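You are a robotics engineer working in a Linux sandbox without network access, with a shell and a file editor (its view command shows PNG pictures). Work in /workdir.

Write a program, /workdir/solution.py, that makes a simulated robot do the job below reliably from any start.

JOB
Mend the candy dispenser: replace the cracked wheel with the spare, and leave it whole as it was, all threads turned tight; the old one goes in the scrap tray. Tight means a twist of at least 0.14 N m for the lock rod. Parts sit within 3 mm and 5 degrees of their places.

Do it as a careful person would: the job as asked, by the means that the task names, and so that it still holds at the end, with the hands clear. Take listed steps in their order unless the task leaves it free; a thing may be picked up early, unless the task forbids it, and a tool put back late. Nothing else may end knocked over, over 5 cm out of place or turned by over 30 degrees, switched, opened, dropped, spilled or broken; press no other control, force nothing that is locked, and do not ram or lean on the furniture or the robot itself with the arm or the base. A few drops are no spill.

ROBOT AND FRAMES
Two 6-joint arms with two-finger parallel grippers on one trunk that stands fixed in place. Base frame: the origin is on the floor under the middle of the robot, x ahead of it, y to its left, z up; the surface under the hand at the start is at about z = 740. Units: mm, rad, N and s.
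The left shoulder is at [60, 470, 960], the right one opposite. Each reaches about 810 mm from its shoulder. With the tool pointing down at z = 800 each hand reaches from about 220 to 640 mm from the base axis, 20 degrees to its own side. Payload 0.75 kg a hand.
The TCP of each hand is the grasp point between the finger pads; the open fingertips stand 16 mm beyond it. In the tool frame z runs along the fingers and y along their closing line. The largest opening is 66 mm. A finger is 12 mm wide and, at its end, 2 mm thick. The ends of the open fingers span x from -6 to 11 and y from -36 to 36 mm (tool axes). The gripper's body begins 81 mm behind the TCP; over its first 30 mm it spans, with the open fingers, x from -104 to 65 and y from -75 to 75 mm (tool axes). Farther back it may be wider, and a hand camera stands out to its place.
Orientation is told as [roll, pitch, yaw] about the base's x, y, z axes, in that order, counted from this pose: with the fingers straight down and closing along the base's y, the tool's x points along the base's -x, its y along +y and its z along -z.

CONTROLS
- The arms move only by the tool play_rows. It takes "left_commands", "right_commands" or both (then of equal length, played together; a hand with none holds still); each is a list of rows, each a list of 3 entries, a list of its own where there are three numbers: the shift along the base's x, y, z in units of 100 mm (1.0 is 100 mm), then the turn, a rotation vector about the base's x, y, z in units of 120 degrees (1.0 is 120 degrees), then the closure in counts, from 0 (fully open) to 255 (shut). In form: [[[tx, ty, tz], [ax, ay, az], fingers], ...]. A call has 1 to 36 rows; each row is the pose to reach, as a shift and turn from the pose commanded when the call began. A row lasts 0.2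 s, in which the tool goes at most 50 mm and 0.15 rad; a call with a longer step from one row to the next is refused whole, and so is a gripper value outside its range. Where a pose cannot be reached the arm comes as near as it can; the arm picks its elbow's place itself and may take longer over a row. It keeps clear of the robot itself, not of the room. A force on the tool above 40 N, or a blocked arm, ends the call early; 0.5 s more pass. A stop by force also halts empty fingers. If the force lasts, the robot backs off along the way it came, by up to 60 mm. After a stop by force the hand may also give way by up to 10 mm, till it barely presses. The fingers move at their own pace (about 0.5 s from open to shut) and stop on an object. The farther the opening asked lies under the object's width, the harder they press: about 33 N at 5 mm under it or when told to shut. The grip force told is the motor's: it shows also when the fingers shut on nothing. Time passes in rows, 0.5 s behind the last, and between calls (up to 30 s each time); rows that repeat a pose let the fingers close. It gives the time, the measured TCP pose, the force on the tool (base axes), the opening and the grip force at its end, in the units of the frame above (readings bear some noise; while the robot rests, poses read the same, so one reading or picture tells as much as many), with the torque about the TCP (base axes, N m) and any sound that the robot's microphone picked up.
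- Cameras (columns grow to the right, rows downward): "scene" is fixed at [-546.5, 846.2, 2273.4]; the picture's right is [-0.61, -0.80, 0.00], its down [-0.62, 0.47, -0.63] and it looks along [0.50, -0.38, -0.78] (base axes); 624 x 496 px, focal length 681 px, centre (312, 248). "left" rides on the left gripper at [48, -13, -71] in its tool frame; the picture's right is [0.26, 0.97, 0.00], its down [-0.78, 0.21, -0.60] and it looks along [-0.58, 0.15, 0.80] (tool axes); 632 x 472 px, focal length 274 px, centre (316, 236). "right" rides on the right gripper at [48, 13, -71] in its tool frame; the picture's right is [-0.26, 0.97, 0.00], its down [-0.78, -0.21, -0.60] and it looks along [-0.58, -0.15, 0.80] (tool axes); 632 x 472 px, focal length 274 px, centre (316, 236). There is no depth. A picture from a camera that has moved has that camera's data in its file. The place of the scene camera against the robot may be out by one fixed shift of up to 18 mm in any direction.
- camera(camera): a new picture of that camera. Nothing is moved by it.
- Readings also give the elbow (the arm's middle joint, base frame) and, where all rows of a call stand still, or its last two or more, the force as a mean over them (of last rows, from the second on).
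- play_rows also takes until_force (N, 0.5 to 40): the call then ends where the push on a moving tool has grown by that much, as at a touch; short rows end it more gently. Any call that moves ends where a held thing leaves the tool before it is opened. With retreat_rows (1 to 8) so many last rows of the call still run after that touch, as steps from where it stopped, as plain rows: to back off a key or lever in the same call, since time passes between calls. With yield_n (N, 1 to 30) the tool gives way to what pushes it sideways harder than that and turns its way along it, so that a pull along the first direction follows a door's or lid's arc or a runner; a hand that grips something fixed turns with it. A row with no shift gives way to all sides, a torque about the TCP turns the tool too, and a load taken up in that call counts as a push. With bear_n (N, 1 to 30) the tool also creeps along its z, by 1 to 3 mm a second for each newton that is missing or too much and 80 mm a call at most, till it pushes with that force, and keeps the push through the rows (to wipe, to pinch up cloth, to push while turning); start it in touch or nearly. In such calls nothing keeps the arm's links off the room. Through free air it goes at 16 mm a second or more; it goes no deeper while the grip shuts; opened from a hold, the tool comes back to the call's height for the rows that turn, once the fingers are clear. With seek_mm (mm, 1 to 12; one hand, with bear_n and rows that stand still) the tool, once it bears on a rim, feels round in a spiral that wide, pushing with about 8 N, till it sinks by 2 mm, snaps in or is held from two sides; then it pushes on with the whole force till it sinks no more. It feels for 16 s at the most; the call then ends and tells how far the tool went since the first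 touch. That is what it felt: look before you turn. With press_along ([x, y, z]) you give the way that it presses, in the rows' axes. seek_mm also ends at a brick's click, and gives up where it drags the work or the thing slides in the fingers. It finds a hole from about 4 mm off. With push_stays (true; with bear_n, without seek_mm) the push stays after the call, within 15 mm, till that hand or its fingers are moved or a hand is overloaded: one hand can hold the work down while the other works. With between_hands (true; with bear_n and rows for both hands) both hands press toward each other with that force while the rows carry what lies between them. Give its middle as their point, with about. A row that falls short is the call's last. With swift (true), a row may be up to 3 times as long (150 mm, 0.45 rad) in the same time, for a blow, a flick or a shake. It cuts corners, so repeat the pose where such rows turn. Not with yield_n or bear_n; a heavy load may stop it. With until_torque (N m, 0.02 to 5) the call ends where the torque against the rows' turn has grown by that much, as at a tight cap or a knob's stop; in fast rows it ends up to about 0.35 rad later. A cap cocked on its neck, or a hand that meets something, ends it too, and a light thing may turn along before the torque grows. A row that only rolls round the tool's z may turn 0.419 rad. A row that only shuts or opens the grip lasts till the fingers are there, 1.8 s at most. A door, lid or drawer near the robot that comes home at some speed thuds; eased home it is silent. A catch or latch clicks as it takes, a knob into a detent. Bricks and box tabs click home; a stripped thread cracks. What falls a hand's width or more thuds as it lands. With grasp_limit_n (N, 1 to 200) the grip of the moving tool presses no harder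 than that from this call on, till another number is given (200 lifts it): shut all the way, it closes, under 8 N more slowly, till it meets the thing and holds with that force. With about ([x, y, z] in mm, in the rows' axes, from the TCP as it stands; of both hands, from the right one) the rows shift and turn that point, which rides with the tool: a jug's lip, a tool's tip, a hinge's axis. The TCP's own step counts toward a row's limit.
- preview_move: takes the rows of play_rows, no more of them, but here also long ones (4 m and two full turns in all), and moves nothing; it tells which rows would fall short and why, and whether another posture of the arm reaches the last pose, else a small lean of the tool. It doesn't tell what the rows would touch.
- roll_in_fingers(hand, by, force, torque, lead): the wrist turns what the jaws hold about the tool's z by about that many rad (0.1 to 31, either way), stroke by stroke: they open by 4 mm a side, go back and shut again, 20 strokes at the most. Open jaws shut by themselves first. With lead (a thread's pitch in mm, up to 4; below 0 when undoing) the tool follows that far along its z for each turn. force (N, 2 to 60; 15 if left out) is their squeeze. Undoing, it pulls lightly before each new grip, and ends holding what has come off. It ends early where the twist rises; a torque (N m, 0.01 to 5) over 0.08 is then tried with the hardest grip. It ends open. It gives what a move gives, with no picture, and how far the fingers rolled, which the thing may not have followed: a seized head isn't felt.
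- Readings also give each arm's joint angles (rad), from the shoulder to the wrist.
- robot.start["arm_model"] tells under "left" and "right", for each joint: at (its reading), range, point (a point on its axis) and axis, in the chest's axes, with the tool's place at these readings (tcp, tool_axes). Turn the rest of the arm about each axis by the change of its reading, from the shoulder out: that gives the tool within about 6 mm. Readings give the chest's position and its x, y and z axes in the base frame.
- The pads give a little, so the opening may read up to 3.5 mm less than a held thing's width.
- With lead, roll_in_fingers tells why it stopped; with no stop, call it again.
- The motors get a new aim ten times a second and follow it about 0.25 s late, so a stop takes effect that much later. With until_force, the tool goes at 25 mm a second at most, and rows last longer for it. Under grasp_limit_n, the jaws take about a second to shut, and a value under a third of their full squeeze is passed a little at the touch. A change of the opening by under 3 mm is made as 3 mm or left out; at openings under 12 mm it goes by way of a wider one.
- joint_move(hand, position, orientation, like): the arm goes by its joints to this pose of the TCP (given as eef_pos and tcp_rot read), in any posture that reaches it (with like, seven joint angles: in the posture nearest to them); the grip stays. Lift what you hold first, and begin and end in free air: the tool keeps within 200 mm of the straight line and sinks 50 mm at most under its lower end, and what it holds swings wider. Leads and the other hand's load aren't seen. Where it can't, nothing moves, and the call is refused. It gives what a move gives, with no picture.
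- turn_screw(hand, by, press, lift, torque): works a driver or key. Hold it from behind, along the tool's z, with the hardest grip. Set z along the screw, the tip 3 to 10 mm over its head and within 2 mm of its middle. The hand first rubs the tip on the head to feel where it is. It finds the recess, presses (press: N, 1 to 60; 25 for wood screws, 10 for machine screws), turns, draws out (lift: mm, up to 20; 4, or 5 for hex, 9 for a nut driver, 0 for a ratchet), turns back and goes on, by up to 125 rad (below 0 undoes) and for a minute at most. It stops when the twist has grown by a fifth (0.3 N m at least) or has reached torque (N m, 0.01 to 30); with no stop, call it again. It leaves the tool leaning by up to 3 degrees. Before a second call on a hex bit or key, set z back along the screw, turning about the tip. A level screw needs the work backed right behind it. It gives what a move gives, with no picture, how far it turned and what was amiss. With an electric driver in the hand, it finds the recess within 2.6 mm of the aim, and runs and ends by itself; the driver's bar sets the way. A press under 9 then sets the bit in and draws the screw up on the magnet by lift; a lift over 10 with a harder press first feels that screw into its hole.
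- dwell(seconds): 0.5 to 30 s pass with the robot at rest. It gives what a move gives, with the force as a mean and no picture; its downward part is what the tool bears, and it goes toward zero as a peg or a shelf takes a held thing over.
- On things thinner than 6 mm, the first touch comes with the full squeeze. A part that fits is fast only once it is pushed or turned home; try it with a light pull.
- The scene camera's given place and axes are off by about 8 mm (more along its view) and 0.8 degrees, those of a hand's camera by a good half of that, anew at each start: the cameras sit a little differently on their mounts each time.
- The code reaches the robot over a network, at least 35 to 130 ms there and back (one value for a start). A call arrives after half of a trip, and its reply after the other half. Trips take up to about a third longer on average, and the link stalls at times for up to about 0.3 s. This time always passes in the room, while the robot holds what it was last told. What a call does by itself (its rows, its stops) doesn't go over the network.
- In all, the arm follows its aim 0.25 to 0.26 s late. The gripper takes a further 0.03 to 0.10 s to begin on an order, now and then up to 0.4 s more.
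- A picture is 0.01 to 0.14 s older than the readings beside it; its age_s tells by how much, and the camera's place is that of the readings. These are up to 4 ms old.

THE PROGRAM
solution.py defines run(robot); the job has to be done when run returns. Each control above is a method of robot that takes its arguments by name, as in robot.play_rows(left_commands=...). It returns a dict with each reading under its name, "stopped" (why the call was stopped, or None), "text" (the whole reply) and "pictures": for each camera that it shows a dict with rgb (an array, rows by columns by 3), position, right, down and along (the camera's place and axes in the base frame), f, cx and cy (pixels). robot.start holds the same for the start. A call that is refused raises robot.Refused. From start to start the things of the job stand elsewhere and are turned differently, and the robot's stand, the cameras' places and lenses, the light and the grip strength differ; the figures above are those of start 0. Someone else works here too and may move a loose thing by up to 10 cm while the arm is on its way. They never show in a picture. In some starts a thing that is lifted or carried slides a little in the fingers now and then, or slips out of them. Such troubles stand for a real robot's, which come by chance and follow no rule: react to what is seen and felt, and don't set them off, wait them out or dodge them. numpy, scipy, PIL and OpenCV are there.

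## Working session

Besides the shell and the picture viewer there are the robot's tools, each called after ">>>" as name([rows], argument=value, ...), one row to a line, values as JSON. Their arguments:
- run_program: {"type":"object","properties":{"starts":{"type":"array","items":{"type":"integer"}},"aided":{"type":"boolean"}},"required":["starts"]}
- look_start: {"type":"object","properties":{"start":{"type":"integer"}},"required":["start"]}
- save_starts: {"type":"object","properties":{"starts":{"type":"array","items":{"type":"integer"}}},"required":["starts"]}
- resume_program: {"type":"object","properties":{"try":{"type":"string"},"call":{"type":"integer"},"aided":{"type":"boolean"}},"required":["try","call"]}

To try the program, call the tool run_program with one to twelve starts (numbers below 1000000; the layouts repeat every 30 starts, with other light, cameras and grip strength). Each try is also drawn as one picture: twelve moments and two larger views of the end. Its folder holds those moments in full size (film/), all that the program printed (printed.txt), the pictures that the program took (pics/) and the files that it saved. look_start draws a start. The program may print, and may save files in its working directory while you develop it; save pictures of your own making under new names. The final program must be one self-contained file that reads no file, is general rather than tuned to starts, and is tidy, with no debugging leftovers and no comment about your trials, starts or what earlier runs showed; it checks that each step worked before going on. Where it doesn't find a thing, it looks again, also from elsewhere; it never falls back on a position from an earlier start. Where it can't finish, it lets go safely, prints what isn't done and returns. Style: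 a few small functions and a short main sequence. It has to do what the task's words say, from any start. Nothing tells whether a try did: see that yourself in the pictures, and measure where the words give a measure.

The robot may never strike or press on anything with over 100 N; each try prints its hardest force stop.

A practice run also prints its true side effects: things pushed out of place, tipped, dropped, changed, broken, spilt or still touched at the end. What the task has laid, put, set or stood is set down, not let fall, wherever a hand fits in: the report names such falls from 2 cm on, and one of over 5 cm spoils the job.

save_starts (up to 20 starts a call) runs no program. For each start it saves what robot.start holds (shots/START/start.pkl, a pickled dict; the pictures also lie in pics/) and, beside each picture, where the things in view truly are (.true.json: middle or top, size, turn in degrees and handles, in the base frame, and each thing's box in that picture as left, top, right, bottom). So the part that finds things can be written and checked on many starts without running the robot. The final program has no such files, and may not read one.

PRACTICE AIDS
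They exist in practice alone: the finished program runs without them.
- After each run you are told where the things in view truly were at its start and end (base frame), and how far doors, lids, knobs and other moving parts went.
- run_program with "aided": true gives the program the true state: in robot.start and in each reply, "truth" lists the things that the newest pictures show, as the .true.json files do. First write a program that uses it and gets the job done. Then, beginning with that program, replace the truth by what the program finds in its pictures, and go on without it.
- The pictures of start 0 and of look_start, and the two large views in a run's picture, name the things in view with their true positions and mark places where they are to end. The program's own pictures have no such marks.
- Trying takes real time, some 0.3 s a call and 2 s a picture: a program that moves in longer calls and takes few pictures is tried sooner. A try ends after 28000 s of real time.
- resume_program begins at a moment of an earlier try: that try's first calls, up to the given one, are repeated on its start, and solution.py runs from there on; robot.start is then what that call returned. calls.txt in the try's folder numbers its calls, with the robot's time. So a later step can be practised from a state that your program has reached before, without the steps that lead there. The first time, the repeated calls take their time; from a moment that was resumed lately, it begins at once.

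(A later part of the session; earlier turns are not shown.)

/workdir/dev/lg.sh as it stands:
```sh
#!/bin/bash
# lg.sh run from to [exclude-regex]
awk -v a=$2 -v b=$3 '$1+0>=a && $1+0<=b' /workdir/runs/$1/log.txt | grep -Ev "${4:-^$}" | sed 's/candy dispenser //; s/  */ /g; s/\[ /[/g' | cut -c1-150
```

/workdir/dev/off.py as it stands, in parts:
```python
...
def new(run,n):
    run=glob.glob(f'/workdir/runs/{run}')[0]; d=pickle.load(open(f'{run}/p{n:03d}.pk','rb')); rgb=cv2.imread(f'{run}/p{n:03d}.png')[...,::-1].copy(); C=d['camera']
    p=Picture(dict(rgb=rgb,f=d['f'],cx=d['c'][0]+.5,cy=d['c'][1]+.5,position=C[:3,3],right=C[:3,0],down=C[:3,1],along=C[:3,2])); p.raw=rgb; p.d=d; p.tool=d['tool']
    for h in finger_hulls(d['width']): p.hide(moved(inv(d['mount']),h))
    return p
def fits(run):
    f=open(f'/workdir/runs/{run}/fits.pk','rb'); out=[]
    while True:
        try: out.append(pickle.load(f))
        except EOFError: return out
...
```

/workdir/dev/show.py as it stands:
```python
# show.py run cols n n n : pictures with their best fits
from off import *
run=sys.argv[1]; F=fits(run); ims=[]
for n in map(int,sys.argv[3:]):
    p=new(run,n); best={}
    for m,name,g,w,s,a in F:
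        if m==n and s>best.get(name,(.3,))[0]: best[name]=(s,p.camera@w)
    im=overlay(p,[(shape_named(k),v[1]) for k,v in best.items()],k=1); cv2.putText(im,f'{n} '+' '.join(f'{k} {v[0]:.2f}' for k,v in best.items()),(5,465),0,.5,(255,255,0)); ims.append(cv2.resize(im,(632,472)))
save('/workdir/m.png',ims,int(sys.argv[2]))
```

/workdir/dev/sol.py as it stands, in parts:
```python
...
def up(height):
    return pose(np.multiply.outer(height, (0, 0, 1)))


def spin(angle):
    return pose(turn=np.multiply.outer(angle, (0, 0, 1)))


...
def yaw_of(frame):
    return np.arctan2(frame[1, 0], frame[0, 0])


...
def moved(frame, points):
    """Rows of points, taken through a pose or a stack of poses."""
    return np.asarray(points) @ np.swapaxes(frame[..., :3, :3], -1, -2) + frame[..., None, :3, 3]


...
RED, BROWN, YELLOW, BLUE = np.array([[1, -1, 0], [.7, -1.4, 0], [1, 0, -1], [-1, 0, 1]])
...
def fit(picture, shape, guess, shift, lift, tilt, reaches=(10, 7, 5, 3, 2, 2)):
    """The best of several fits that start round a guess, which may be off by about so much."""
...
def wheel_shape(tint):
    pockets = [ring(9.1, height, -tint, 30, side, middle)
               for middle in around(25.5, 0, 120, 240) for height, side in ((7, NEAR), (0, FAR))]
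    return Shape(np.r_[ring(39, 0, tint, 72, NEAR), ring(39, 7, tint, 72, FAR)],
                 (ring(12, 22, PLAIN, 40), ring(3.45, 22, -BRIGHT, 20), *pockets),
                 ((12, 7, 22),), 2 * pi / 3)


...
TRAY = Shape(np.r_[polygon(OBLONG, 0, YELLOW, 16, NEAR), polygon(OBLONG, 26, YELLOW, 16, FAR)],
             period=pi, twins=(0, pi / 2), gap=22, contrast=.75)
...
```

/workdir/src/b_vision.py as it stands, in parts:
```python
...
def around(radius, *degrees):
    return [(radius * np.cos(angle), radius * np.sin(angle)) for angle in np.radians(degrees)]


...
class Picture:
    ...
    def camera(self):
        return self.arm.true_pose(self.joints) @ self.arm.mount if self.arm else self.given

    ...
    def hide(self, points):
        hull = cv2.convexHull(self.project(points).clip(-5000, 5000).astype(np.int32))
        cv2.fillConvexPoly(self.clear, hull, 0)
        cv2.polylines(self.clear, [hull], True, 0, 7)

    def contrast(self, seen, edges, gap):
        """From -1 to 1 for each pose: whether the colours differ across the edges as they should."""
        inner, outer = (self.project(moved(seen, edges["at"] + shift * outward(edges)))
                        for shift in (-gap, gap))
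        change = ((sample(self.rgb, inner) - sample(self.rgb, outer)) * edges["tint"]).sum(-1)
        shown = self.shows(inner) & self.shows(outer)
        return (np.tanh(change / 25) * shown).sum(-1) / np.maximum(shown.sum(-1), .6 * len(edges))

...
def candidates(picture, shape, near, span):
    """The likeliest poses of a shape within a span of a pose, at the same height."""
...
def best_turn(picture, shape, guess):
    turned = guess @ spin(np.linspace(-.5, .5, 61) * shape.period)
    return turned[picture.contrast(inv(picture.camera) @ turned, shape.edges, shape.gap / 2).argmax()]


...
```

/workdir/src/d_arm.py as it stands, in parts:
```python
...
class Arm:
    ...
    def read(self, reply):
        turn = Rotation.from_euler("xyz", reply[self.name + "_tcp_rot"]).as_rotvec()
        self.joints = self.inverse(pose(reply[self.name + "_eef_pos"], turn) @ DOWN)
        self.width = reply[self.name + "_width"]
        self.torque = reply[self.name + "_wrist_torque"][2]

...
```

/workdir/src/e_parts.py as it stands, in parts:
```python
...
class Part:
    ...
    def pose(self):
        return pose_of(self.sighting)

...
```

>>> resume_program(try="033_start2", call=70, aided=true)

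```text
start 2: the program ran to its end; ended at 177 s after 22 calls; force stops 0; side effects: sm rod is still touched; picture: runs/034_start2/film.png
truly, at the start (base frame, mm): candy dispenser base middle [410.0, 57.0, 802.0], turned -113.0 degrees; spare middle [365.0, -155.0, 751.0], turned -28.0 degrees; brush disc middle [420.0, 53.0, 843.0], turned -113.0 degrees; candy dispenser globe middle [420.0, 53.0, 876.0], turned -113.0 degrees; candy dispenser lid middle [420.0, 53.0, 926.0], turned -113.0 degrees; lock rod middle [420.0, 53.0, 908.0], turned -113.0 degrees; cracked wheel middle [420.0, 53.0, 821.0], turned -113.0 degrees; scrap tray top [457.0, -329.0, 744.0], turned -125.0 degrees; leaflet middle [684.0, 213.0, 873.0], turned -107.0 degrees; scrap tray middle [457.0, -329.0, 753.0], turned -125.0 degrees
truly, at the end (base frame, mm): candy dispenser base middle [408.0, 55.0, 802.0], turned -103.0 degrees; spare middle [365.0, -155.0, 751.0], turned -28.0 degrees; brush disc middle [419.0, 52.0, 843.0], turned -103.0 degrees; candy dispenser globe middle [420.0, 53.0, 876.0], turned -103.0 degrees; candy dispenser lid middle [421.0, 53.0, 926.0], turned -103.0 degrees; lock rod middle [421.0, 54.0, 920.0], turned -82.0 degrees; scrap tray top [457.0, -329.0, 744.0], turned -125.0 degrees; leaflet middle [684.0, 213.0, 873.0], turned -107.0 degrees; scrap tray middle [457.0, -329.0, 753.0], turned -125.0 degrees
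```

```bash
cd /workdir; cat runs/034*/log.txt | cut -c1-260
```

```text
s [418.8, 48.9, 968.7] [0.018, 0.023, -3.13] 30.5 [0.15, 0.3, -0.01] [12.4, -13.9, 7.9] [('rod', [420.0, 53.0, 913.0], 155.0, 0), ('base', [410.0, 57.0, 802.0], -113.0, 0)] None
clock: 155.2
left_eef_pos: [418.8, 48.9, 968.7]
left_tcp_rot: [0.018, 0.023, -3.13]
left_ft_force: [12.4, -13.9, 7.9]
left_mean force: [11.9, -13.44, 6.98]
left_wrist_torque: [0.15, 0.3, -0.01]
left_width: 30.5
left_finger_force: 32.7
left_joint angles: [0.867, 0.757, 0.0, 0.709, -0.007, 1.649, -2.264]
left_elbow: [221.0, 280.0, 1137.0]
right_eef_pos: [218.8, -474.7, 1066.2]
right_tcp_rot: [-0.03, 0.058, -0.01]
right_ft_force: [8.5, 2.0, 5.1]
right_mean force: [8.71, 0.9, 4.68]
right_wrist_torque: [-0.06, -0.29, -0.03]
right_width: 66.0
right_finger_force: 0.0
right_joint angles: [0.005, -0.628, 0.0, 2.107, -0.028, 1.723, 0.01]
right_elbow: [-68.0, -471.0, 1238.0]
left joints allow a turn about the tool's z of: [0.698, -5.236]
chest position: [-0.1, 0.1, 960.0]
chest axes: [[1.0, 0.0, 0.0001], [0.0, 1.0, 0.0], [-0.0001, 0.0, 1.0]]
0 [418.8, 49.0, 968.6] [0.016, 0.025, -3.077] 30.6 [-0.06, 0.06, -0.69] [3.2, -2.0, -0.1] [('rod', [420.0, 53.0, 914.0], 157.0, 0), ('base', [410.0, 57.0, 802.0], -113.0, 0)] None
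1 [417.8, 48.7, 968.9] [0.016, 0.023, -2.967] 30.8 [-0.12, 0.14, -0.59] [3.1, -2.6, -0.1] [('rod', [419.0, 53.0, 914.0], 162.0, 0), ('base', [409.0, 56.0, 802.0], -108.0, 0)] None
2 [417.3, 48.6, 968.9] [0.016, 0.025, -2.861] 30.9 [-0.11, -0.03, -0.45] [-2.3, 3.4, 0.2] [('rod', [419.0, 52.0, 914.0], 167.0, 0), ('base', [408.0, 55.0, 802.0], -103.0, 0)] None
3 [417.5, 48.8, 968.9] [0.018, 0.023, -2.733] 30.9 [-0.24, -0.08, -0.04] [-5.5, 5.9, -0.4] [('rod', [419.0, 52.0, 914.0], 175.0, 0), ('base', [408.0, 55.0, 802.0], -103.0, 0)] None
4 [417.6, 48.8, 968.9] [0.021, 0.021, -2.636] 30.9 [-0.28, -0.1, -0.06] [-5.4, 6.2, -0.5] [('rod', [419.0, 52.0, 914.0], -180.0, 0), ('base', [408.0, 55.0, 802.0], -103.0, 0)] None
5 [417.6, 49.0, 968.9] [0.023, 0.019, -2.538] 30.9 [-0.27, -0.04, -0.03] [-5.8, 7.2, 0.8] [('rod', [419.0, 52.0, 914.0], -174.0, 0), ('base', [408.0, 55.0, 802.0], -103.0, 0)] None
6 [418.2, 49.2, 975.2] [0.028, 0.026, -2.431] 30.8 [-0.3, -0.07, -0.08] [-12.8, 16.1, -7.4] [('rod', [420.0, 53.0, 920.0], -168.0, 1), ('base', [408.0, 55.0, 802.0], -103.0, 0)] None
7 [418.2, 49.0, 975.0] [0.032, 0.026, -2.328] 30.8 [0.18, 0.3, 0.01] [6.3, -7.2, 4.4] [('rod', [420.0, 53.0, 920.0], -162.0, 1), ('base', [408.0, 55.0, 802.0], -103.0, 0)] None
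8 [417.9, 49.4, 975.3] [0.033, 0.025, -2.233] 30.8 [-0.27, -0.11, -0.02] [-11.2, 13.8, -5.1] [('rod', [420.0, 53.0, 920.0], -156.0, 1), ('base', [408.0, 55.0, 802.0], -103.0, 0)] None
9 [418.3, 48.8, 975.4] [0.032, 0.024, -2.133] 30.8 [0.17, 0.19, -0.02] [3.4, -3.1, 2.6] [('rod', [421.0, 52.0, 920.0], -151.0, 1), ('base', [408.0, 55.0, 802.0], -103.0, 0)] None
10 [418.3, 48.9, 976.4] [0.035, 0.024, -2.031] 30.8 [-0.19, 0.0, -0.03] [-9.1, 13.4, -5.1] [('rod', [421.0, 52.0, 921.0], -145.0, 1), ('base', [408.0, 55.0, 802.0], -103.0, 0)] None
11 [417.8, 49.3, 977.7] [0.033, 0.023, -1.932] 30.8 [-0.21, -0.25, -0.05] [-15.4, 18.8, -6.8] [('rod', [420.0, 53.0, 923.0], -139.0, 1), ('base', [408.0, 55.0, 802.0], -103.0, 0)] None
12 [418.1, 49.1, 977.2] [0.037, 0.023, -1.829] 30.8 [-0.26, -0.11, -0.07] [-14.7, 19.3, -7.5] [('rod', [421.0, 53.0, 922.0], -133.0, 1), ('base', [408.0, 55.0, 802.0], -103.0, 0)] None
13 [418.1, 48.1, 974.3] [0.033, 0.021, -1.733] 30.8 [0.2, 0.06, 0.01] [2.4, -2.8, 2.3] [('rod', [421.0, 52.0, 919.0], -128.0, 1), ('base', [408.0, 55.0, 802.0], -103.0, 0)] None
14 [418.1, 48.1, 974.3] [0.037, 0.019, -1.634] 30.8 [-0.24, -0.04, -0.02] [-8.2, 9.4, -4.2] [('rod', [421.0, 52.0, 919.0], -122.0, 1), ('base', [408.0, 55.0, 802.0], -103.0, 0)] None
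15 [417.8, 48.7, 977.1] [0.035, 0.021, -1.532] 30.8 [-0.17, -0.25, -0.04] [-15.6, 19.0, -6.8] [('rod', [421.0, 53.0, 922.0], -116.0, 1), ('base', [408.0, 55.0, 802.0], -103.0, 0)] None
16 [418.3, 48.3, 977.4] [0.033, 0.017, -1.434] 30.8 [-0.12, -0.19, -0.03] [-12.5, 15.6, -7.1] [('rod', [421.0, 53.0, 922.0], -111.0, 1), ('base', [408.0, 55.0, 802.0], -103.0, 0)] None
17 [418.5, 48.4, 977.5] [0.035, 0.017, -1.337] 30.8 [-0.32, -0.12, -0.09] [-15.0, 18.1, -7.6] [('rod', [421.0, 53.0, 922.0], -105.0, 2), ('base', [408.0, 55.0, 802.0], -103.0, 0)] None
18 [418.6, 48.1, 973.4] [0.033, 0.016, -1.234] 30.8 [0.28, 0.1, -0.02] [6.0, -8.7, 3.9] [('rod', [422.0, 52.0, 918.0], -99.0, 1), ('base', [408.0, 55.0, 802.0], -103.0, 0)] None
19 [418.5, 48.8, 973.2] [0.033, 0.017, -1.135] 30.8 [-0.28, -0.12, -0.05] [-13.2, 15.5, -6.9] [('rod', [421.0, 54.0, 918.0], -93.0, 2), ('base', [408.0, 55.0, 802.0], -103.0, 0)] None
20 [418.1, 48.6, 977.1] [0.033, 0.016, -1.035] 30.8 [0.03, 0.14, -0.06] [-4.4, 4.0, 0.2] [('rod', [421.0, 54.0, 922.0], -88.0, 2), ('base', [408.0, 55.0, 802.0], -103.0, 0)] None
21 [418.0, 48.8, 975.3] [0.033, 0.016, -0.936] 30.8 [-0.27, -0.11, -0.04] [-11.7, 15.1, -6.7] [('rod', [421.0, 54.0, 920.0], -82.0, 2), ('base', [408.0, 55.0, 802.0], -103.0, 0)] None
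```

```bash
cd /workdir; for r in runs/033_start* ; do echo -n "$(basename $r): "; awk '/set_aside/{exit} /TRUE lock rod/{sub(/.*\[/,""); gsub(/\]/,""); z=$3-900; t=$5+0} /twist -4.71/{printf "%d%s/%s", z, t?"t":"", $8} /jaws 48.5/{printf ">%d%s  ", z, t?"t":""}' $r/log.txt; echo; done; grep -E "TRUE (lock rod|candy dispenser lid)|knob_rise ->|reach_for_knob ->" runs/030_start4/log.txt | tail -4;  grep -E "TRUE lock rod" runs/030_start4/log.txt | head -1
```

```text
033_start0: >8  9/-0.1>9  9/-0.06>9  10/-0.11>10  11/-0.11>11  12/-0.12>12  12/-0.11>12  13/-0.03>13  14/-0.04>13  14/-0.03>13  
033_start1: >8  9/-0.07>9  9/-0.07>9  10/-0.1>10  11/-0.05>11  12/-0.1>12  12/-0.06>12  13/-0.08>13  14t/-0.01>14  14/-0.04>13  
033_start10: >8  9/0.0>9  9/-0.1>9  10/-0.06>10  11/-0.03>11  12/-0.03>12  12/-0.05>12  13/-0.04>13  14/-0.04>13  14/-0.01>13  14/0.01>13  
033_start16: >8  9/-0.11>9  9/-0.05>9  10/-0.08>10  11/-0.05>11  12/-0.06>12  12/-0.07>12  13/-0.05>13  14/-0.09>13  15t/-0.01>13  
033_start2: >8  9/-0.04>9  9/-0.07>9  10/-0.01>10  11/-0.09>11  12/-0.05>12  12/-0.04>12  13/-0.07>13  14/-0.05>13  17t/0.01>14  14/0.0>17t  
033_start29: >8  9/-0.07>9  9/-0.05>9  10/-0.05>10  11/-0.02>11  12/-0.05>12  12/-0.1>12  13/-0.02>13  14/0.0>13  14t/0.0>13  
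033_start3: >8  9/-0.06>9  9/-0.06>9  10/-0.12>10  11/-0.06>11  12/-0.07>12  12/-0.1>12  13/-0.1>13  14/-0.05>13  15/-0.06>13  14/0.0>13  
033_start5: >8  9/-0.03>9  9/-0.05>9  10/-0.06>10  11/-0.04>11  12/-0.08>12  12/-0.06>12  13/-0.06>13  14t/-0.08>13  14/-0.01>13  
033_start6: >8  9/-0.08>9  9/-0.07>9  10/-0.03>10  11/-0.06>11  12/-0.08>12  12/-0.06>12  13/-0.04>13  14/-0.01>13  14t/0.0>13  
033_start7: >8  9/-0.01>9  9/-0.04>9  10/-0.02>10  11/-0.05>11  12/-0.07>12  12/-0.1>12  13/-0.03>13  14/-0.03>13  14t/0.0>13  
033_start8: >8  9/-0.06>9  9/-0.07>9  10/-0.06>10  11/-0.05>11  12/-0.06>12  12/-0.07>12  13/-0.02>13  14/-0.03>13  14t/-0.01>14  14t/-0.06>13  
033_start9: >8  9/-0.1>9  9/-0.1>9  10/-0.03>10  11/-0.04>11  12/-0.06>12  12/-0.08>12  13/-0.03>13  14/-0.03>13  14t/0.03>13  
328  632.0   TRUE lock rod [358. 188. 908. -31.   0.]
329  633.0   TRUE lock rod [358. 188. 908. -33.   0.]
330  634.0   TRUE lock rod [358. 188. 908. -35.   0.]
341  654.7   reach_for_knob -> 1.16
  1    1.6  TRUE lock rod [358. 185. 908. -70.   0.]
```

```bash
cd /workdir
dev/lg.sh 033_start10 128 152 'zzz' | grep -v "fit.*(0\.[0-4]" | head -70; dev/lg.sh 033_start16 84 95; grep "TRUE candy dispenser base" runs/033_start29/log.txt runs/033_start3/log.txt | cut -c1-120 | head -20
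```

```text
128 294.8 TRUE cracked wheel [337. -1. 751. -117. 0.]
128 294.8 jaws 41.3 41.2 [342. -5.6 765.3][0.1 -0.5]y-59.7
129 296.9 go 5 [343.8 -7.4 800. ][0.6 -1. ]y-59.8 miss [1.9 -2.1 2.7]
129 296.9 locate right scrap tray 
131 306.1 go 36 [230.8 469.4 1069.8][0.3 0. ]y0.2 miss [0.8 -0.6 -0.2]
132 312.5 go 26 [295.9 -228.9 873.9][0.2 0.1]y45.7 miss [1.7 1.2 0.9]
133 312.5 PIC 26 right [295.9 -228.9 873.9][0.2 0.1]y45.7 err [0.3 0.4 -0.6 1.3 -0.4] -0.4
133 312.5 fit TRAY (1.00 [301.5 -220.1 733.4][0.4 1.9]y91.6) d [-5.1 -2.5 -6.6] c1.00
133 312.5 fit TRAY (0.71 [287.6 -229.2 740. ][-0.4 1.6]y-178.2) d [-19.1 -11.7 0. ] c0.89
133 312.5 fetch right cracked wheel <24> 
133 312.5 plan right cracked wheel <24> 
133 312.5 plan -> ([2.1 2.1 26. ][0. 0.]y45.0 [304.5 -209.1 744. ][0. 0.]y-0.3)
133 312.5 locate right cracked wheel 
134 316.4 go 12 [327. -23.7 871.9][-0.1 -0.2]y59.0 miss [-0.4 -0.7 0.9]
135 316.4 PIC 27 right [327. -23.7 871.9][-0.1 -0.2]y59.0 err [-0. 0. 0.6 0.3 0.8] 2.1
135 316.4 fit WHEEL_BROWN (0.89 [334.8 -0.3 740.9][-0.2 0. ]y3.4) d [-0.4 1.2 0.9] c0.93
135 316.4 plan right cracked wheel <24> 
135 316.4 plan -> ([2.1 2.1 26. ][0. 0.]y45.0 [304.5 -209.1 744. ][0. 0.]y-0.3)
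135 316.4 pick right cracked wheel [2.1 2.1 26. ][0. 0.]y45.0 
136 320.0 go 10 [336.2 3.2 798. ][0.3 -0. ]y48.5 miss [0. 0.8 -0.2]
137 320.0 PIC 28 right [336.2 3.2 798. ][0.3 -0. ]y48.5 err [0.2 -0. 0.7 0.2 0.8] 2.9
137 320.0 fit WHEEL_BROWN (0.87 [334.2 0.6 740. ][0.1 0.4]y3.3) d [-0.1 0.6 0. ] c0.83
138 321.7 jaws 41.3 40.9 [336.9 4.7 799.5][0.4 0.4]y48.2
139 324.4 go 7 [337.4 6. 767.4][0.2 0.2]y48.3 miss [0.9 2.3 1.4]
140 326.2 go 3 [336.5 3.7 780.9][0.2 0.1]y48.3 miss [0. -0.1 -0.1]
141 328.2 go 4 [335.2 2. 765.9][0.2 -0.2]y48.3 miss [-1.3 -1.7 -0.1]
142 330.1 go 4 [337.1 6. 781.8][0.2 0.1]y48.2 miss [0.6 2.2 0.8]
143 332.3 go 5 [337.1 4.6 767.5][0.3 0.1]y48.3 miss [0.6 0.9 1.5]
144 333.6 TRUE cracked wheel [338. 1. 753. -117. 0.]
144 333.6 jaws 0 22.1 [337.3 5.4 769.3][0.3 0.1]y48.3
144 333.6 fetch -> [304.5 -209.1 744. ][0. 0.]y-0.3
144 333.6 glance right scrap tray 
145 341.5 TRUE cracked wheel [99. -56. 1022. -118. 1.]
146 342.2 go 31 [100.2 -51.2 1038.7][0.1 -0.2]y47.1 miss [0.3 -0.6 -1.3]
147 342.2 PIC 29 right [100.2 -51.2 1038.7][0.1 -0.2]y47.1 err [0.2 -0. 0.8 0.1 0.9] 2.8
147 342.2 fit WHEEL_BROWN (0.88 [97.3 -54.4 1011.7][0.6 0.5]y2.9) d [0.2 1. 2.2] c0.36
147 342.2 fit TRAY (0.55 [295.1 -218. 740. ][-0. 0.]y-0.8) d [-14.7 -10.2 -0. ] c0.91
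147 342.2 fit TRAY (0.84 [279.1 -208.4 739.1][-0. -0.]y89.5) d [-30.8 -0.6 -0.9] c0.75
147 342.2 set_down right [279. -208.5 744. ][0. 0.]y-0.3 
148 350.0 TRUE cracked wheel [280. -212. 786. -121. 0.]
148 350.0 go 29 [281.5 -206.9 802.2][0.6 0.3]y43.6 miss [-0.3 -1.2 1.1]
149 350.0 PIC 30 right [281.5 -206.9 802.2][0.6 0.3]y43.6 err [0.2 -0. 0.8 0.1 0.9] 2.8
149 350.0 fit WHEEL_BROWN (0.77 [278.7 -209.6 775. ][-0.1 0.1]y-0.8) d [0.1 -0. -0.1] c0.37
150 352.9 TRUE cracked wheel [284. -209. 755. -115. 0.]
150 352.9 TRUE scrap tray [302. -209. 753. -91. 0.]
150 352.9 go 8 [284.6 -204. 770. ][1.1 0.7]y43.4 miss [2.8 1.7 2.8]
151 354.2 TRUE cracked wheel [284. -208. 755. -114. 0.]
151 354.2 jaws 41.3 41.4 [284.8 -204.4 768.9][1.2 0.6]y43.4
152 356.4 go 5 [283.6 -205.7 799.9][1. 0.6]y43.6 miss [-0.5 -0.9 -1. ]
152 356.4 locate right cracked wheel 
 84 186.9 go 9 [403.2 279.9 871.1][0.2 -0.1]y-14.4 miss [0.5 0.6 -0.8]
 84 186.9 set_aside globe 
 84 186.9 locate left globe 
 85 191.8 go 18 [381.2 99.7 994.9][-0.1 0.2]y-48.8 miss [0.3 0.8 -1.1]
 86 193.2 jaws 66.0 65.7 [381.5 99.9 994. ][-0.1 0.2]y-48.8
 87 193.2 TRUE cracked wheel [394. 74. 821. -83. 0.]
 87 193.2 PIC 17 left [381.5 99.9 994. ][-0.1 0.2]y-48.8 err [0. 0.1 2.2 0.2 -1.7] 0.5
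 87 193.2 fit DISC_BRIGHT (0.94 [397.2 79.9 833.8][0.4 -0.1]y-82.4) d [-0.1 -0.2 -0.2] c0.96
 87 193.2 fit SEATED_GLOBE (0.78 [396.9 80.4 834. ][-0.1 0.1]y0.0) d [-0.5 0.7 -0. ] c0.27
 87 193.2 plan left globe <1350> <1350> 
 87 193.2 plan -> ([47.6 16.5 89.5][0. -0.]y-67.5 [500. 440. 740.][0. 0.]y60.0)
 87 193.2 pick left globe [47.6 16.5 89.5][0. -0.]y-67.5 
 88 196.9 go 10 [444. 96.9 955.5][0.2 -0.3]y-67.6 miss [-0.4 -0.3 1.5]
 89 196.9 PIC 18 left [444. 96.9 955.5][0.2 -0.3]y-67.6 err [0. 0.1 2.2 0.2 -1.7] 0.5
 89 196.9 fit DISC_BRIGHT (0.98 [397.8 79.5 833.6][0.2 0.1]y-82.5) d [0.3 -0.3 -0.4] c0.92
 89 196.9 fit SEATED_GLOBE (0.54 [397.6 80.4 833.4][-0.1 0.1]y0.0) d [-0.2 0.9 -0.6] c0.19
 89 196.9 fit SEATED_GLOBE (0.54 [393.1 79.6 830.9][3.1 0.5]y-0.0) d [-4.7 0.2 -3.1] c0.09
 89 196.9 TROUBLE the globe is no longer where it was
 89 196.9 recover the globe is no longer where it was 
 90 198.6 jaws 66.0 65.7 [444.2 96.5 954.8][0.3 -0.4]y-67.6
 91 200.8 go 5 [443.9 97.1 994.5][0.3 -0.4]y-67.4 miss [-0.2 0.3 -0.4]
 92 201.6 set_aside globe 
 92 201.6 locate left globe 
 93 204.6 go 9 [381.7 99.2 998.5][0. -0.]y-49.2 miss [0.3 0.8 2.5]
 94 204.6 PIC 19 left [381.7 99.2 998.5][0. -0.]y-49.2 err [0. 0.1 2.2 0.2 -1.7] 0.5
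 94 204.6 fit DISC_BRIGHT (0.95 [397.3 79.7 833.7][0.3 -0. ]y-82.4) d [-0.5 0.2 -0.3] c0.97
 94 204.6 fit SEATED_GLOBE (0.77 [397. 80.2 833.8][-0.1 0.1]y-0.0) d [-0.5 0.6 -0.2] c0.24
 94 204.6 plan left globe <1350> <1350> 
 94 204.6 plan -> ([47.6 16.5 89.5][0. -0.]y-67.5 [500. 440. 740.][0. 0.]y60.0)
 94 204.6 pick left globe [47.6 16.5 89.5][0. -0.]y-67.5 
 95 208.6 go 11 [444.8 97.1 955. ][0.1 -0.2]y-67.7 miss [0.3 0.2 1.2]
runs/033_start29/log.txt:  1    2.1  TRUE candy dispenser base [327.   3. 802. -82.   0.]
runs/033_start29/log.txt: 35   73.6   TRUE candy dispenser base [328.   4. 802. -76.   0.]
runs/033_start29/log.txt: 51  111.7   TRUE candy dispenser base [328.   5. 802. -75.   0.]
runs/033_start3/log.txt:  1    1.6  TRUE candy dispenser base [ 261.  113.  802. -143.    0.]
runs/033_start3/log.txt: 34   71.6   TRUE candy dispenser base [ 261.  114.  802. -143.    0.]
runs/033_start3/log.txt: 35   74.8   TRUE candy dispenser base [ 261.  114.  802. -140.    0.]
```

```bash
cd /workdir/dev; python3 show.py 033_start10 3 26 29 30 31 32 33; cd ..; dev/lg.sh 033_start29 30 37 'fit'; dev/lg.sh 033_start3 30 37 fit; for r in runs/033_start*; do grep -A9 " glance" $r/log.txt | grep -E "go |TRAY|set_down" | cut -c1-130 | sed 's/  */ /g' | head -5; grep -m1 -A6 "locate  right scrap tray" $r/log.txt | grep TRAY | sed 's/  */ /g'; echo; done | head -90
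```

```text
 30 62.8 PIC 13 left [333.8 -0.6 999.6][-0.1 0. ]y-59.9 err [-0.1 -0.1 -2.6 -0.9 -0. ] 0.1
 30 62.8 knob_rise -> (-0.08 [333.8 -1.1 940. ][-0. -0.]y7.5)
 31 65.5 go 7 [333.3 -0.3 961.2][-0.3 0.2]y-59.8 miss [-0.5 0.8 0.2]
 32 66.9 jaws 48.5 48.1 [333. 0.2 959.4][-0.3 0.5]y-59.7
 33 68.9 twist 2.36 at 2.349 mz 0.05 w 48.1 [333.7 0.1 958.9][-0.4 0.3]y165.6
 34 70.4 TRUE brush disc [337. 5. 843. -82. 0.]
 34 70.4 TRUE globe [337. 5. 876. -82. 0.]
 34 70.4 TRUE lid [337. 5. 926. -82. 0.]
 34 70.4 TRUE lock rod [337. 5. 908. -82. 0.]
 34 70.4 TRUE cracked wheel [337. 5. 821. -82. 0.]
 34 70.4 jaws 0 30.7 [333.1 -0.3 959.3][-0.4 0.3]y165.3
 35 73.6 TRUE base [328. 4. 802. -76. 0.]
 35 73.6 TRUE brush disc [338. 7. 843. -76. 0.]
 35 73.6 TRUE globe [338. 7. 876. -76. 0.]
 35 73.6 TRUE lid [338. 7. 926. -76. 0.]
 35 73.6 TRUE lock rod [338. 7. 909. -172. 0.]
 35 73.6 TRUE cracked wheel [338. 7. 821. -76. 0.]
 35 73.6 twist -4.71 at -2.352 mz -0.07 w 30.7 [335.3 1.9 959.8][-0.3 0.5]y75.1
 36 75.4 jaws 48.5 48.5 [335.7 1.1 960. ][-0.3 0.3]y75.1
 37 78.6 twist 4.71 at 2.353 mz 0.03 w 48.5 [334.7 0.8 960. ][-0.4 0.4]y165.5
 30 64.0 PIC 13 left [268.8 108.2 998.4][0.2 -0.3]y-59.9 err [-0.2 0.2 1.1 0.3 1.9] 0.3
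 30 64.0 knob_rise -> (-0.34 [269.2 107.4 940. ][0. 0.1]y-6.6)
 31 66.6 go 7 [269.8 107.6 962.4][0.1 -0.1]y-73.9 miss [0.7 0.2 1.4]
 32 68.0 jaws 48.5 48.0 [270.2 108.1 961.6][0.1 -0.1]y-73.9
 33 70.0 twist 2.36 at 2.562 mz -0.01 w 48.0 [270.4 108.3 961.6][0.1 0. ]y151.4
 34 71.6 TRUE base [261. 114. 802. -143. 0.]
 34 71.6 TRUE globe [267. 106. 876. -143. 0.]
 34 71.6 TRUE lid [267. 106. 926. -143. 0.]
 34 71.6 TRUE lock rod [267. 106. 908. -143. 0.]
 34 71.6 jaws 0 30.6 [269.7 107.7 961.6][0. -0.1]y151.3
 35 74.8 TRUE base [261. 114. 802. -140. 0.]
 35 74.8 TRUE globe [268. 107. 876. -140. 0.]
 35 74.8 TRUE lid [268. 107. 926. -140. 0.]
 35 74.8 TRUE lock rod [268. 106. 909. 127. 0.]
 35 74.8 twist -4.71 at -2.143 mz -0.06 w 30.6 [268.8 108.1 962.2][0. 0.1]y60.8
 36 76.4 jaws 48.5 48.6 [268.8 108.1 962.2][-0. 0.1]y60.8
 37 79.6 twist 4.71 at 2.558 mz 0.04 w 48.6 [270.1 107.9 961.9][0.2 -0. ]y151.5
138 316.8 go 22 [ 289.2 11.6 1038.9][-0. 0.1]y35.7 miss [-0.8 2. -1.1]
139 316.8 fit TRAY (0.89 [ 463.2 -185.3 737.2][ 0.2 -0.1]y-107.3) d [-2.5 3.1 -2.8] c0.99
139 316.8 fit TRAY (0.52 [ 447.8 -189.4 740. ][ 0. -0.]y-17.1) d [-17.9 -1. -0. ] c0.92
139 316.8 set_down right [ 460.7 -183.4 744. ][0. 0.]y-62.1 
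140 323.6 go 25 [ 461. -182.7 802.1][15.1 8.5]y29.3 miss [-0.1 0.5 1. ]
128 293.1 fit TRAY (1.00 [ 461. -183.1 739.8][ 0.2 -0.3]y-107.4) d [-6.7 -0.4 -0.2] c1.00
128 293.1 fit TRAY (0.64 [ 431.5 -181.8 739.3][ 0.1 -0.1]y-17.2) d [-36.1 0.8 -0.7] c0.64

135 322.2 go 23 [ 406. -68.4 1048.5][0.4 0.5]y23.5 miss [-0.4 -2.1 8.5]
136 322.2 fit TRAY (0.76 [ 569.3 -250.3 739.2][ 0.1 -0. ]y80.8) d [ 1.5 9.9 -0.8] c0.79
136 322.2 fit TRAY (0.68 [ 555. -257.7 739.9][-0. 0.]y171.1) d [-12.8 2.4 -0.1] c0.80
136 322.2 set_down right [ 567.8 -250.1 744. ][0. 0.]y-39.1 
137 329.0 go 25 [ 566.7 -249.7 800.6][15.6 7.5]y28.4 miss [0.1 0.9 0. ]
127 295.6 fit TRAY (1.00 [ 571.8 -250.1 736.7][-0.4 -0.1]y80.6) d [-11.8 -3.8 -3.3] c1.00
127 295.6 fit TRAY (0.69 [ 558.5 -257.2 739.6][-0.2 -0.1]y170.6) d [-25.1 -11. -0.4] c0.95

146 342.2 go 31 [ 100.2 -51.2 1038.7][ 0.1 -0.2]y47.1 miss [ 0.3 -0.6 -1.3]
147 342.2 fit TRAY (0.55 [ 295.1 -218. 740. ][-0. 0.]y-0.8) d [-14.7 -10.2 -0. ] c0.91
147 342.2 fit TRAY (0.84 [ 279.1 -208.4 739.1][-0. -0.]y89.5) d [-30.8 -0.6 -0.9] c0.75
147 342.2 set_down right [ 279. -208.5 744. ][0. 0.]y-0.3 
148 350.0 go 29 [ 281.5 -206.9 802.2][0.6 0.3]y43.6 miss [-0.3 -1.2 1.1]
133 312.5 fit TRAY (1.00 [ 301.5 -220.1 733.4][0.4 1.9]y91.6) d [-5.1 -2.5 -6.6] c1.00
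133 312.5 fit TRAY (0.71 [ 287.6 -229.2 740. ][-0.4 1.6]y-178.2) d [-19.1 -11.7 0. ] c0.89

157 350.3 go 5 [320.1 -66.6 896.8][2.2 3.2]y-10.5 miss [ 3.3 4.6 14. ]
159 356.6 go 19 [ 339.7 -269.1 872.2][-0. 0.3]y36.0 miss [-2.3 -1.6 -0.8]
170 382.4 go 33 [ 491.8 -476.6 1039.8][-0. -0.3]y35.8 miss [ 0.4 1.2 -0.2]
171 382.4 fit TRAY (1.00 [ 362.4 -246.6 739.6][0. 0.]y62.2) d [-5. -2.5 -0.4] c0.79
171 382.4 fit TRAY (0.94 [ 358.1 -233.6 740.1][ 0. -0.]y152.1) d [-9.3 10.5 0.1] c0.79
141 316.6 fit TRAY (1.00 [ 359. -255.8 739.4][0.8 0.2]y61.7) d [-8.5 0.8 -0.6] c1.00
141 316.6 fit TRAY (0.72 [ 345.1 -259.7 739.5][-0.5 0.8]y151.9) d [-22.4 -3.1 -0.5] c0.99


138 340.8 go 22 [ 352.6 -25.3 1044.9][0.4 0.7]y30.4 miss [ 1.5 -0.2 4.9]
139 340.8 fit TRAY (0.55 [ 523.8 -208.3 740.3][-0. 0.]y35.7) d [ -9.7 -13.6 0.3] c0.93
139 340.8 fit TRAY (0.88 [ 528.9 -195.2 738. ][ 0.1 -0. ]y125.9) d [-4.7 -0.5 -2. ] c0.98
139 340.8 set_down right [ 528.5 -194.7 744. ][0. 0.]y94.7 
140 347.9 go 27 [ 525.4 -197.5 800.7][20.7 24.8]y50.3 miss [-0.1 0.5 -0.7]
130 313.4 fit TRAY (0.61 [ 519.4 -211.5 745.4][0.1 0.6]y34.6) d [ -9.3 -13.9 5.4] c0.70
130 313.4 fit TRAY (0.90 [ 528.3 -196.8 738.8][1.1 1.7]y124.4) d [-0.4 0.8 -1.2] c0.99

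140 333.3 go 32 [ 107.8 -50.6 1041.6][0.1 0.5]y46.1 miss [0.8 1.1 1.6]
141 333.3 fit TRAY (0.56 [ 298. -226.1 740.2][-0. 0.]y-170.7) d [-16.1 -13.4 0.2] c0.91
141 333.3 fit TRAY (0.88 [ 310. -217.3 736.4][ 0.1 -0.2]y-80.5) d [-4.1 -4.5 -3.6] c1.00
141 333.3 set_down right [ 309.1 -212.7 744. ][0. 0.]y-65.5 
143 342.5 go 31 [ 311.6 -211. 800.1][-0. -0.7]y48.0 miss [ 1.2 -0.1 0.7]
131 310.8 fit TRAY (1.00 [ 300.3 -220.3 738.3][1. 0.]y99.2) d [-8.2 2.3 -1.7] c1.00
131 310.8 fit TRAY (0.59 [ 290.5 -231.6 741.1][ 0. -0.]y-170.6) d [-18.1 -9.1 1.1] c0.91

144 333.0 go 21 [ 387.9 -48.5 1035.2][-0.2 -0.2]y24.9 miss [ 0.8 1.3 -4.8]
145 333.0 fit TRAY (0.75 [ 537.7 -250. 738.2][ 0.1 -0. ]y-93.4) d [-4.2 3.9 -1.8] c1.00
145 333.0 fit TRAY (0.59 [ 525.1 -257.6 740.3][0. 0.]y-3.4) d [-16.7 -3.7 0.3] c0.92
145 333.0 set_down right [ 536.8 -249. 744. ][0. 0.]y-3.2 
146 339.8 go 24 [ 536.6 -249.7 804. ][16.4 5.4]y18.7 miss [ 0. -0.8 2.1]
134 309.7 fit TRAY (0.96 [ 536.5 -243.4 740.5][ 1.4 -1.7]y-92.5) d [-5.5 -1.7 0.5] c1.00
134 309.7 fit TRAY (0.58 [ 503. -252.3 740.5][ 0.4 -0.6]y-3.1) d [-39. -10.6 0.5] c0.75

144 328.4 go 24 [ 406.4 -67.2 1040.8][0.1 0.1]y23.8 miss [-1.4 0.7 0.8]
145 328.4 fit TRAY (0.91 [ 578.8 -240.7 738.8][ 0.1 -0. ]y84.3) d [-2.8 3.1 -1.2] c1.00
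145 328.4 fit TRAY (0.62 [ 566.3 -248.9 740. ][0. 0.]y174.4) d [-15.3 -5. -0. ] c0.92
145 328.4 set_down right [ 581.6 -238.9 744. ][0. 0.]y-64.9 
146 334.8 go 23 [ 575.2 -242.8 802.4][13.9 8.3]y29.7 miss [-1.9 -1.3 0.9]
130 295.0 fit TRAY (1.00 [ 581.8 -240.2 739.9][ 0.2 -0.2]y85.3) d [-4.6 -1.1 -0.1] c1.00
130 295.0 fit TRAY (0.67 [ 570. -249.1 740.9][-0.2 0.1]y175.3) d [-16.4 -10. 0.9] c0.93

136 310.3 go 35 [ 498.6 -492.3 1040.6][0. 0.1]y33.0 miss [0.3 1.5 0.6]
137 310.3 fit TRAY (0.75 [ 377.9 -254.2 740. ][0. 0.]y100.3) d [-7.8 14.8 0. ] c0.87
137 310.3 fit TRAY (0.72 [ 369.9 -265.8 740. ][0. 0.]y-169.7) d [-15.8 3.2 0. ] c0.86
137 310.3 set_down right [ 377.9 -254.2 744. ][0. 0.]y-94.0 
127 284.8 fit TRAY (0.98 [ 379.4 -265.8 740. ][1. 0.4]y100.7) d [-3.7 -2.5 0. ] c1.00
127 284.8 fit TRAY (0.51 [ 391.1 -273.5 741.3][ 0. -0.]y-169.3) d [ 8. -10.1 1.3] c0.98

145 342.5 go 26 [ 289.9 10.1 1046. ][0.5 0.6]y37.3 miss [-0.2 -0.4 6. ]
146 342.5 fit TRAY (0.76 [ 477.1 -151.2 739.9][ 0.1 -0. ]y-109.4) d [-7.5 3.8 -0.1] c0.98
146 342.5 fit TRAY (0.56 [ 464. -157.2 740. ][ 0. -0.]y-19.5) d [-20.6 -2.1 -0. ] c0.87
146 342.5 set_down right [ 479.6 -150. 744. ][0. 0.]y-94.1 
147 349.4 go 25 [ 479. -150.8 798.7][11.5 10. ]y39.5 miss [-1.1 -1.1 -1.6]
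133 310.4 fit TRAY (1.00 [ 479.7 -151.7 740.7][-0.1 0.2]y-109.0) d [-6.8 -1.7 0.7] c1.00
133 310.4 fit TRAY (0.71 [ 485.7 -164.5 738.5][0.2 0.2]y-18.9) d [ -0.8 -14.4 -1.5] c0.98

139 329.4 go 25 [ 401.4 -60.5 1039. ][-0.1 -0.3]y24.0 miss [ 2.2 -0.1 -1. ]
140 329.4 fit TRAY (0.78 [ 566.9 -213.6 739.4][ 0. -0.]y-99.9) d [ 4.6 34.3 -0.6] c0.61
140 329.4 fit TRAY (0.69 [ 575.4 -224.8 740. ][-0. 0.]y-8.4) d [13. 23.1 -0. ] c0.59
140 329.4 set_down right [ 562.4 -242.9 744. ][0. 0.]y69.0 
141 336.3 go 23 [ 565.1 -244.6 801.7][ 0.1 -0.5]y24.1 miss [ 1.1 -2.6 0.1]
131 307.1 fit TRAY (1.00 [ 563. -245.7 741. ][-0.2 -0.3]y-95.8) d [-9.1 -0.6 1. ] c1.00
131 307.1 fit TRAY (0.60 [ 533.2 -248.3 739.9][ 0.2 -0.3]y-5.2) d [-38.8 -3.2 -0.1] c0.81
```

View /workdir/m.png

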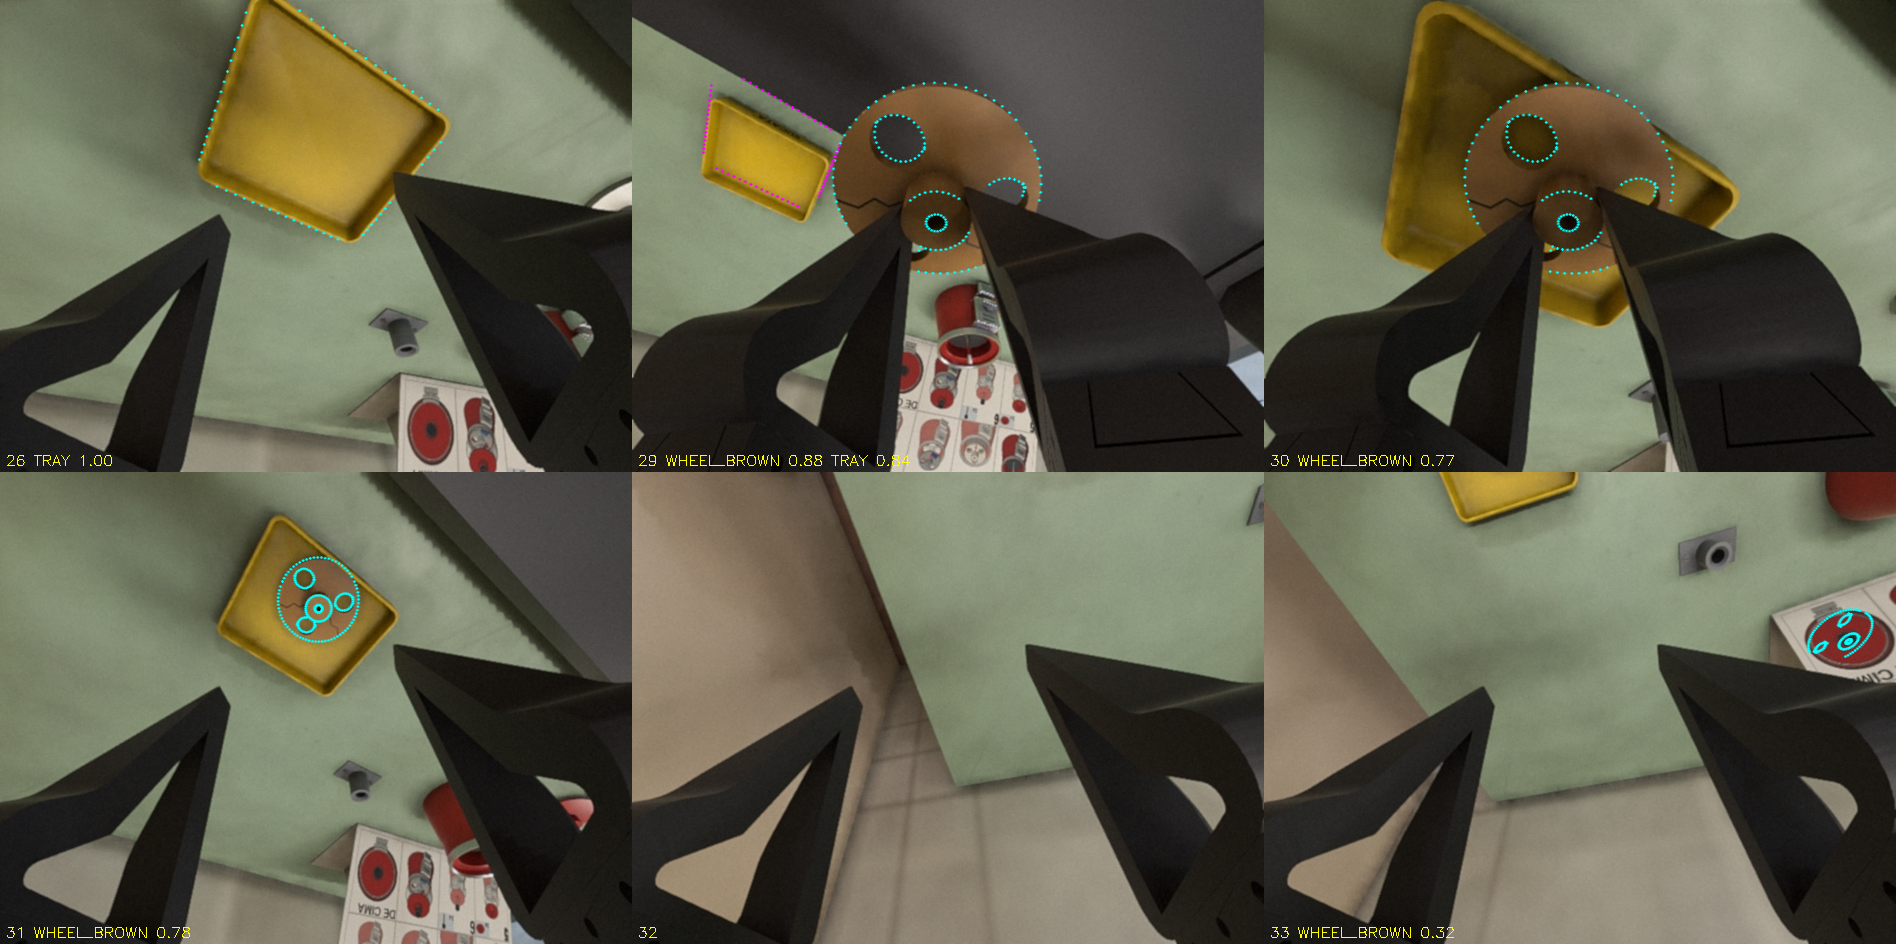

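```bash
cd /workdir/dev; cat > t2.py <<'E'
from off import *
import re,os
for run in sorted(glob.glob('/workdir/runs/033_*')):
    L=open(run+'/log.txt').read(); run=os.path.basename(run)
    i=L.rfind(' glance')
    if i<0: continue
    n=[int(x) for x in re.findall(r'PIC (\d+)',L[i:])[:3]]
    F=fits(run)
    tr=[(m,w) for m,name,g,w,s,a in F if name=='TRAY' and s>.88 and m<n[0]][-1]; T=new(run,tr[0]).camera@tr[1]; T=pose((*(T@up(13))[:2,3],740))@spin(yaw_of(T))
    p=new(run,n[1]); w=[w for m,name,g,w,s,a in F if m==n[1]][0]; p.hide(moved(w,wheel_shape(BROWN).outline['at']))
    out=[]
    for g in candidates(p,TRAY,T,130):
        s,f=max((fit(p,TRAY,t,22,1.5,.005) for t in best_turn(p,TRAY,g)@spin(TRAY.twins)),key=itemgetter(0)); out.append(f'{s:.2f} c{p.contrast(inv(p.camera)@f,TRAY.outline,22):.2f} {(f-T)[:3,3].round(0)}')
    s,f=fit(p,TRAY,T,5,1.5,.005)
    wrong=[round(fit(p,TRAY,pose((*d,0))@T,5,1.5,.005)[0],2) for d in around(30,0,90,180,270)]
    q=new(run,n[2]); ww=[(round(s,2),round(float(q.contrast(w,wheel_shape(BROWN).outline,4)),2)) for m,name,g,w,s,a in F if m==n[2]]
    print(run,out,'| direct',round(s,2),(f-T)[:3,3].round(0),np.array(wrong),'| wheel',np.array(ww).ravel())
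E
python3 t2.py; cd ..; grep -h "fit WHEEL" runs/033*/log.txt | sed 's/.*fit //; s/(//' | awk '{c=$NF; sub(/c/,"",c); if($2>.55 && c<.55 && $1!="WHEEL_BROWN") print $1,$2,c}' | sort | uniq -c | sort -k3 -r | head; grep -h "fit SEATED_GLOBE" runs/033*/log.txt | sed 's/.*fit //; s/(//' | awk '{printf "%s ", $2}';echo;  grep -h "fit GLOBE" runs/033*/log.txt | sed 's/.*fit //; s/  */ /g'
```

```text
033_start0 ['1.00 c0.17 [-0. -0.  0.]'] | direct 1.0 [-0. -0.  0.] [0.39 0.41 0.   0.  ] | wheel [0.89 0.48 0.25 0.29 0.22 0.33]
033_start1 [] | direct 0.26 [ 4. -4. -0.] [0.45 0.   0.   0.  ] | wheel [0.9  0.37 0.18 0.36 0.31 0.26]
033_start10 ['0.74 c0.35 [15.  2.  1.]'] | direct 0.34 [ 5. -0. -2.] [0.1  0.44 0.21 0.12] | wheel [0.78 0.47 0.23 0.4  0.21 0.36]
033_start16 [] | direct 1.0 [ 0. -2.  0.] [0.19 0.1  0.   0.  ] | wheel [0.87 0.34 0.28 0.4  0.29 0.26]
033_start29 ['1.00 c0.25 [1. 1. 2.]'] | direct 1.0 [1. 1. 2.] [0.38 0.07 0.12 0.  ] | wheel [0.24 0.55 0.26 0.44 0.92 0.47]
033_start3 ['1.00 c0.29 [ 9.  8. -1.]'] | direct 0.39 [7. 6. 1.] [0.07 0.44 0.   0.  ] | wheel [0.88 0.45 0.25 0.31 0.23 0.25]
033_start5 ['0.92 c0.33 [-10.  -4.  -2.]'] | direct 0.58 [-0. -4.  0.] [0.43 0.   0.   0.  ] | wheel [0.89 0.32 0.24 0.34 0.18 0.28]
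033_start6 ['0.51 c0.52 [10.  0.  2.]'] | direct 0.91 [-0.  1.  2.] [0.3  0.46 0.   0.  ] | wheel [0.65 0.44 0.18 0.34 0.25 0.21]
033_start7 ['0.15 c0.20 [-7. -7.  0.]'] | direct 0.0 [0. 0. 0.] [0.44 0.   0.   0.  ] | wheel [0.86 0.4  0.22 0.39 0.3  0.29]
033_start8 ['1.00 c0.24 [-0.  2. -0.]'] | direct 1.0 [-0.  2. -0.] [0.45 0.51 0.   0.  ] | wheel [0.9  0.51 0.26 0.39 0.28 0.29]
033_start9 ['1.00 c0.31 [-1.  2.  0.]'] | direct 1.0 [-1.  2.  0.] [0.58 0.   0.   0.2 ] | wheel [0.62 0.45 0.2  0.33 0.18 0.4 ]
      1 WHEEL_BRIGHT 0.81 0.52
      1 WHEEL_BRIGHT 0.77 0.51
      1 WHEEL_BRIGHT 0.73 0.42
      1 WHEEL_WHITE 0.72 0.54
      1 WHEEL_BRIGHT 0.70 0.47
      1 WHEEL_WHITE 0.58 0.36
0.89 0.87 0.80 0.75 0.79 0.77 0.78 0.54 0.54 0.77 0.54 0.55 0.70 0.75 0.81 0.69 0.74 0.66 0.80 0.81 0.79 0.82 0.85 0.74 0.77 0.71 
GLOBE (0.89 [275.3 599.9 762.5][ 0.6 -0.9]y90.1) d [-3.5 0.8 -7.1] c0.36
GLOBE (0.70 [341. 461.7 769.4][-0.2 -0.3]y30.3) d [1.5 1.7 0.1] c0.29
GLOBE (0.78 [419.1 562.7 768.2][0.2 0.1]y29.9) d [0.3 1.9 0.2] c0.38
GLOBE (0.31 [501. 441.6 771.1][-0.3 1. ]y60.2) d [0.4 1.1 1.9] c0.14
GLOBE (0.77 [339.7 280.8 770.5][0.5 0.4]y-30.0) d [-0.9 1. 0.5] c0.32
GLOBE (0.82 [318.4 441.8 769.5][-0.5 0.4]y59.8) d [-1.1 1. 0.2] c0.43
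GLOBE (0.80 [516.3 521.6 769.6][ 0. -0.7]y29.9) d [-0.8 0.5 0.1] c0.43
GLOBE (0.85 [379.9 521.7 767.9][ 0.3 -0.2]y29.9) d [0.9 1.6 0.2] c0.41
GLOBE (0.68 [303.9 323.1 769.2][ 0.1 -0.6]y30.3) d [2.4 1.5 0.2] c0.23
GLOBE (0.70 [321.9 441.8 770.8][ 0.3 -0.2]y60.5) d [0.5 1.1 0.2] c0.23
GLOBE (0.88 [377.2 519.9 770.1][0. 0.1]y29.8) d [-2.9 0. -0.5] c0.40
```

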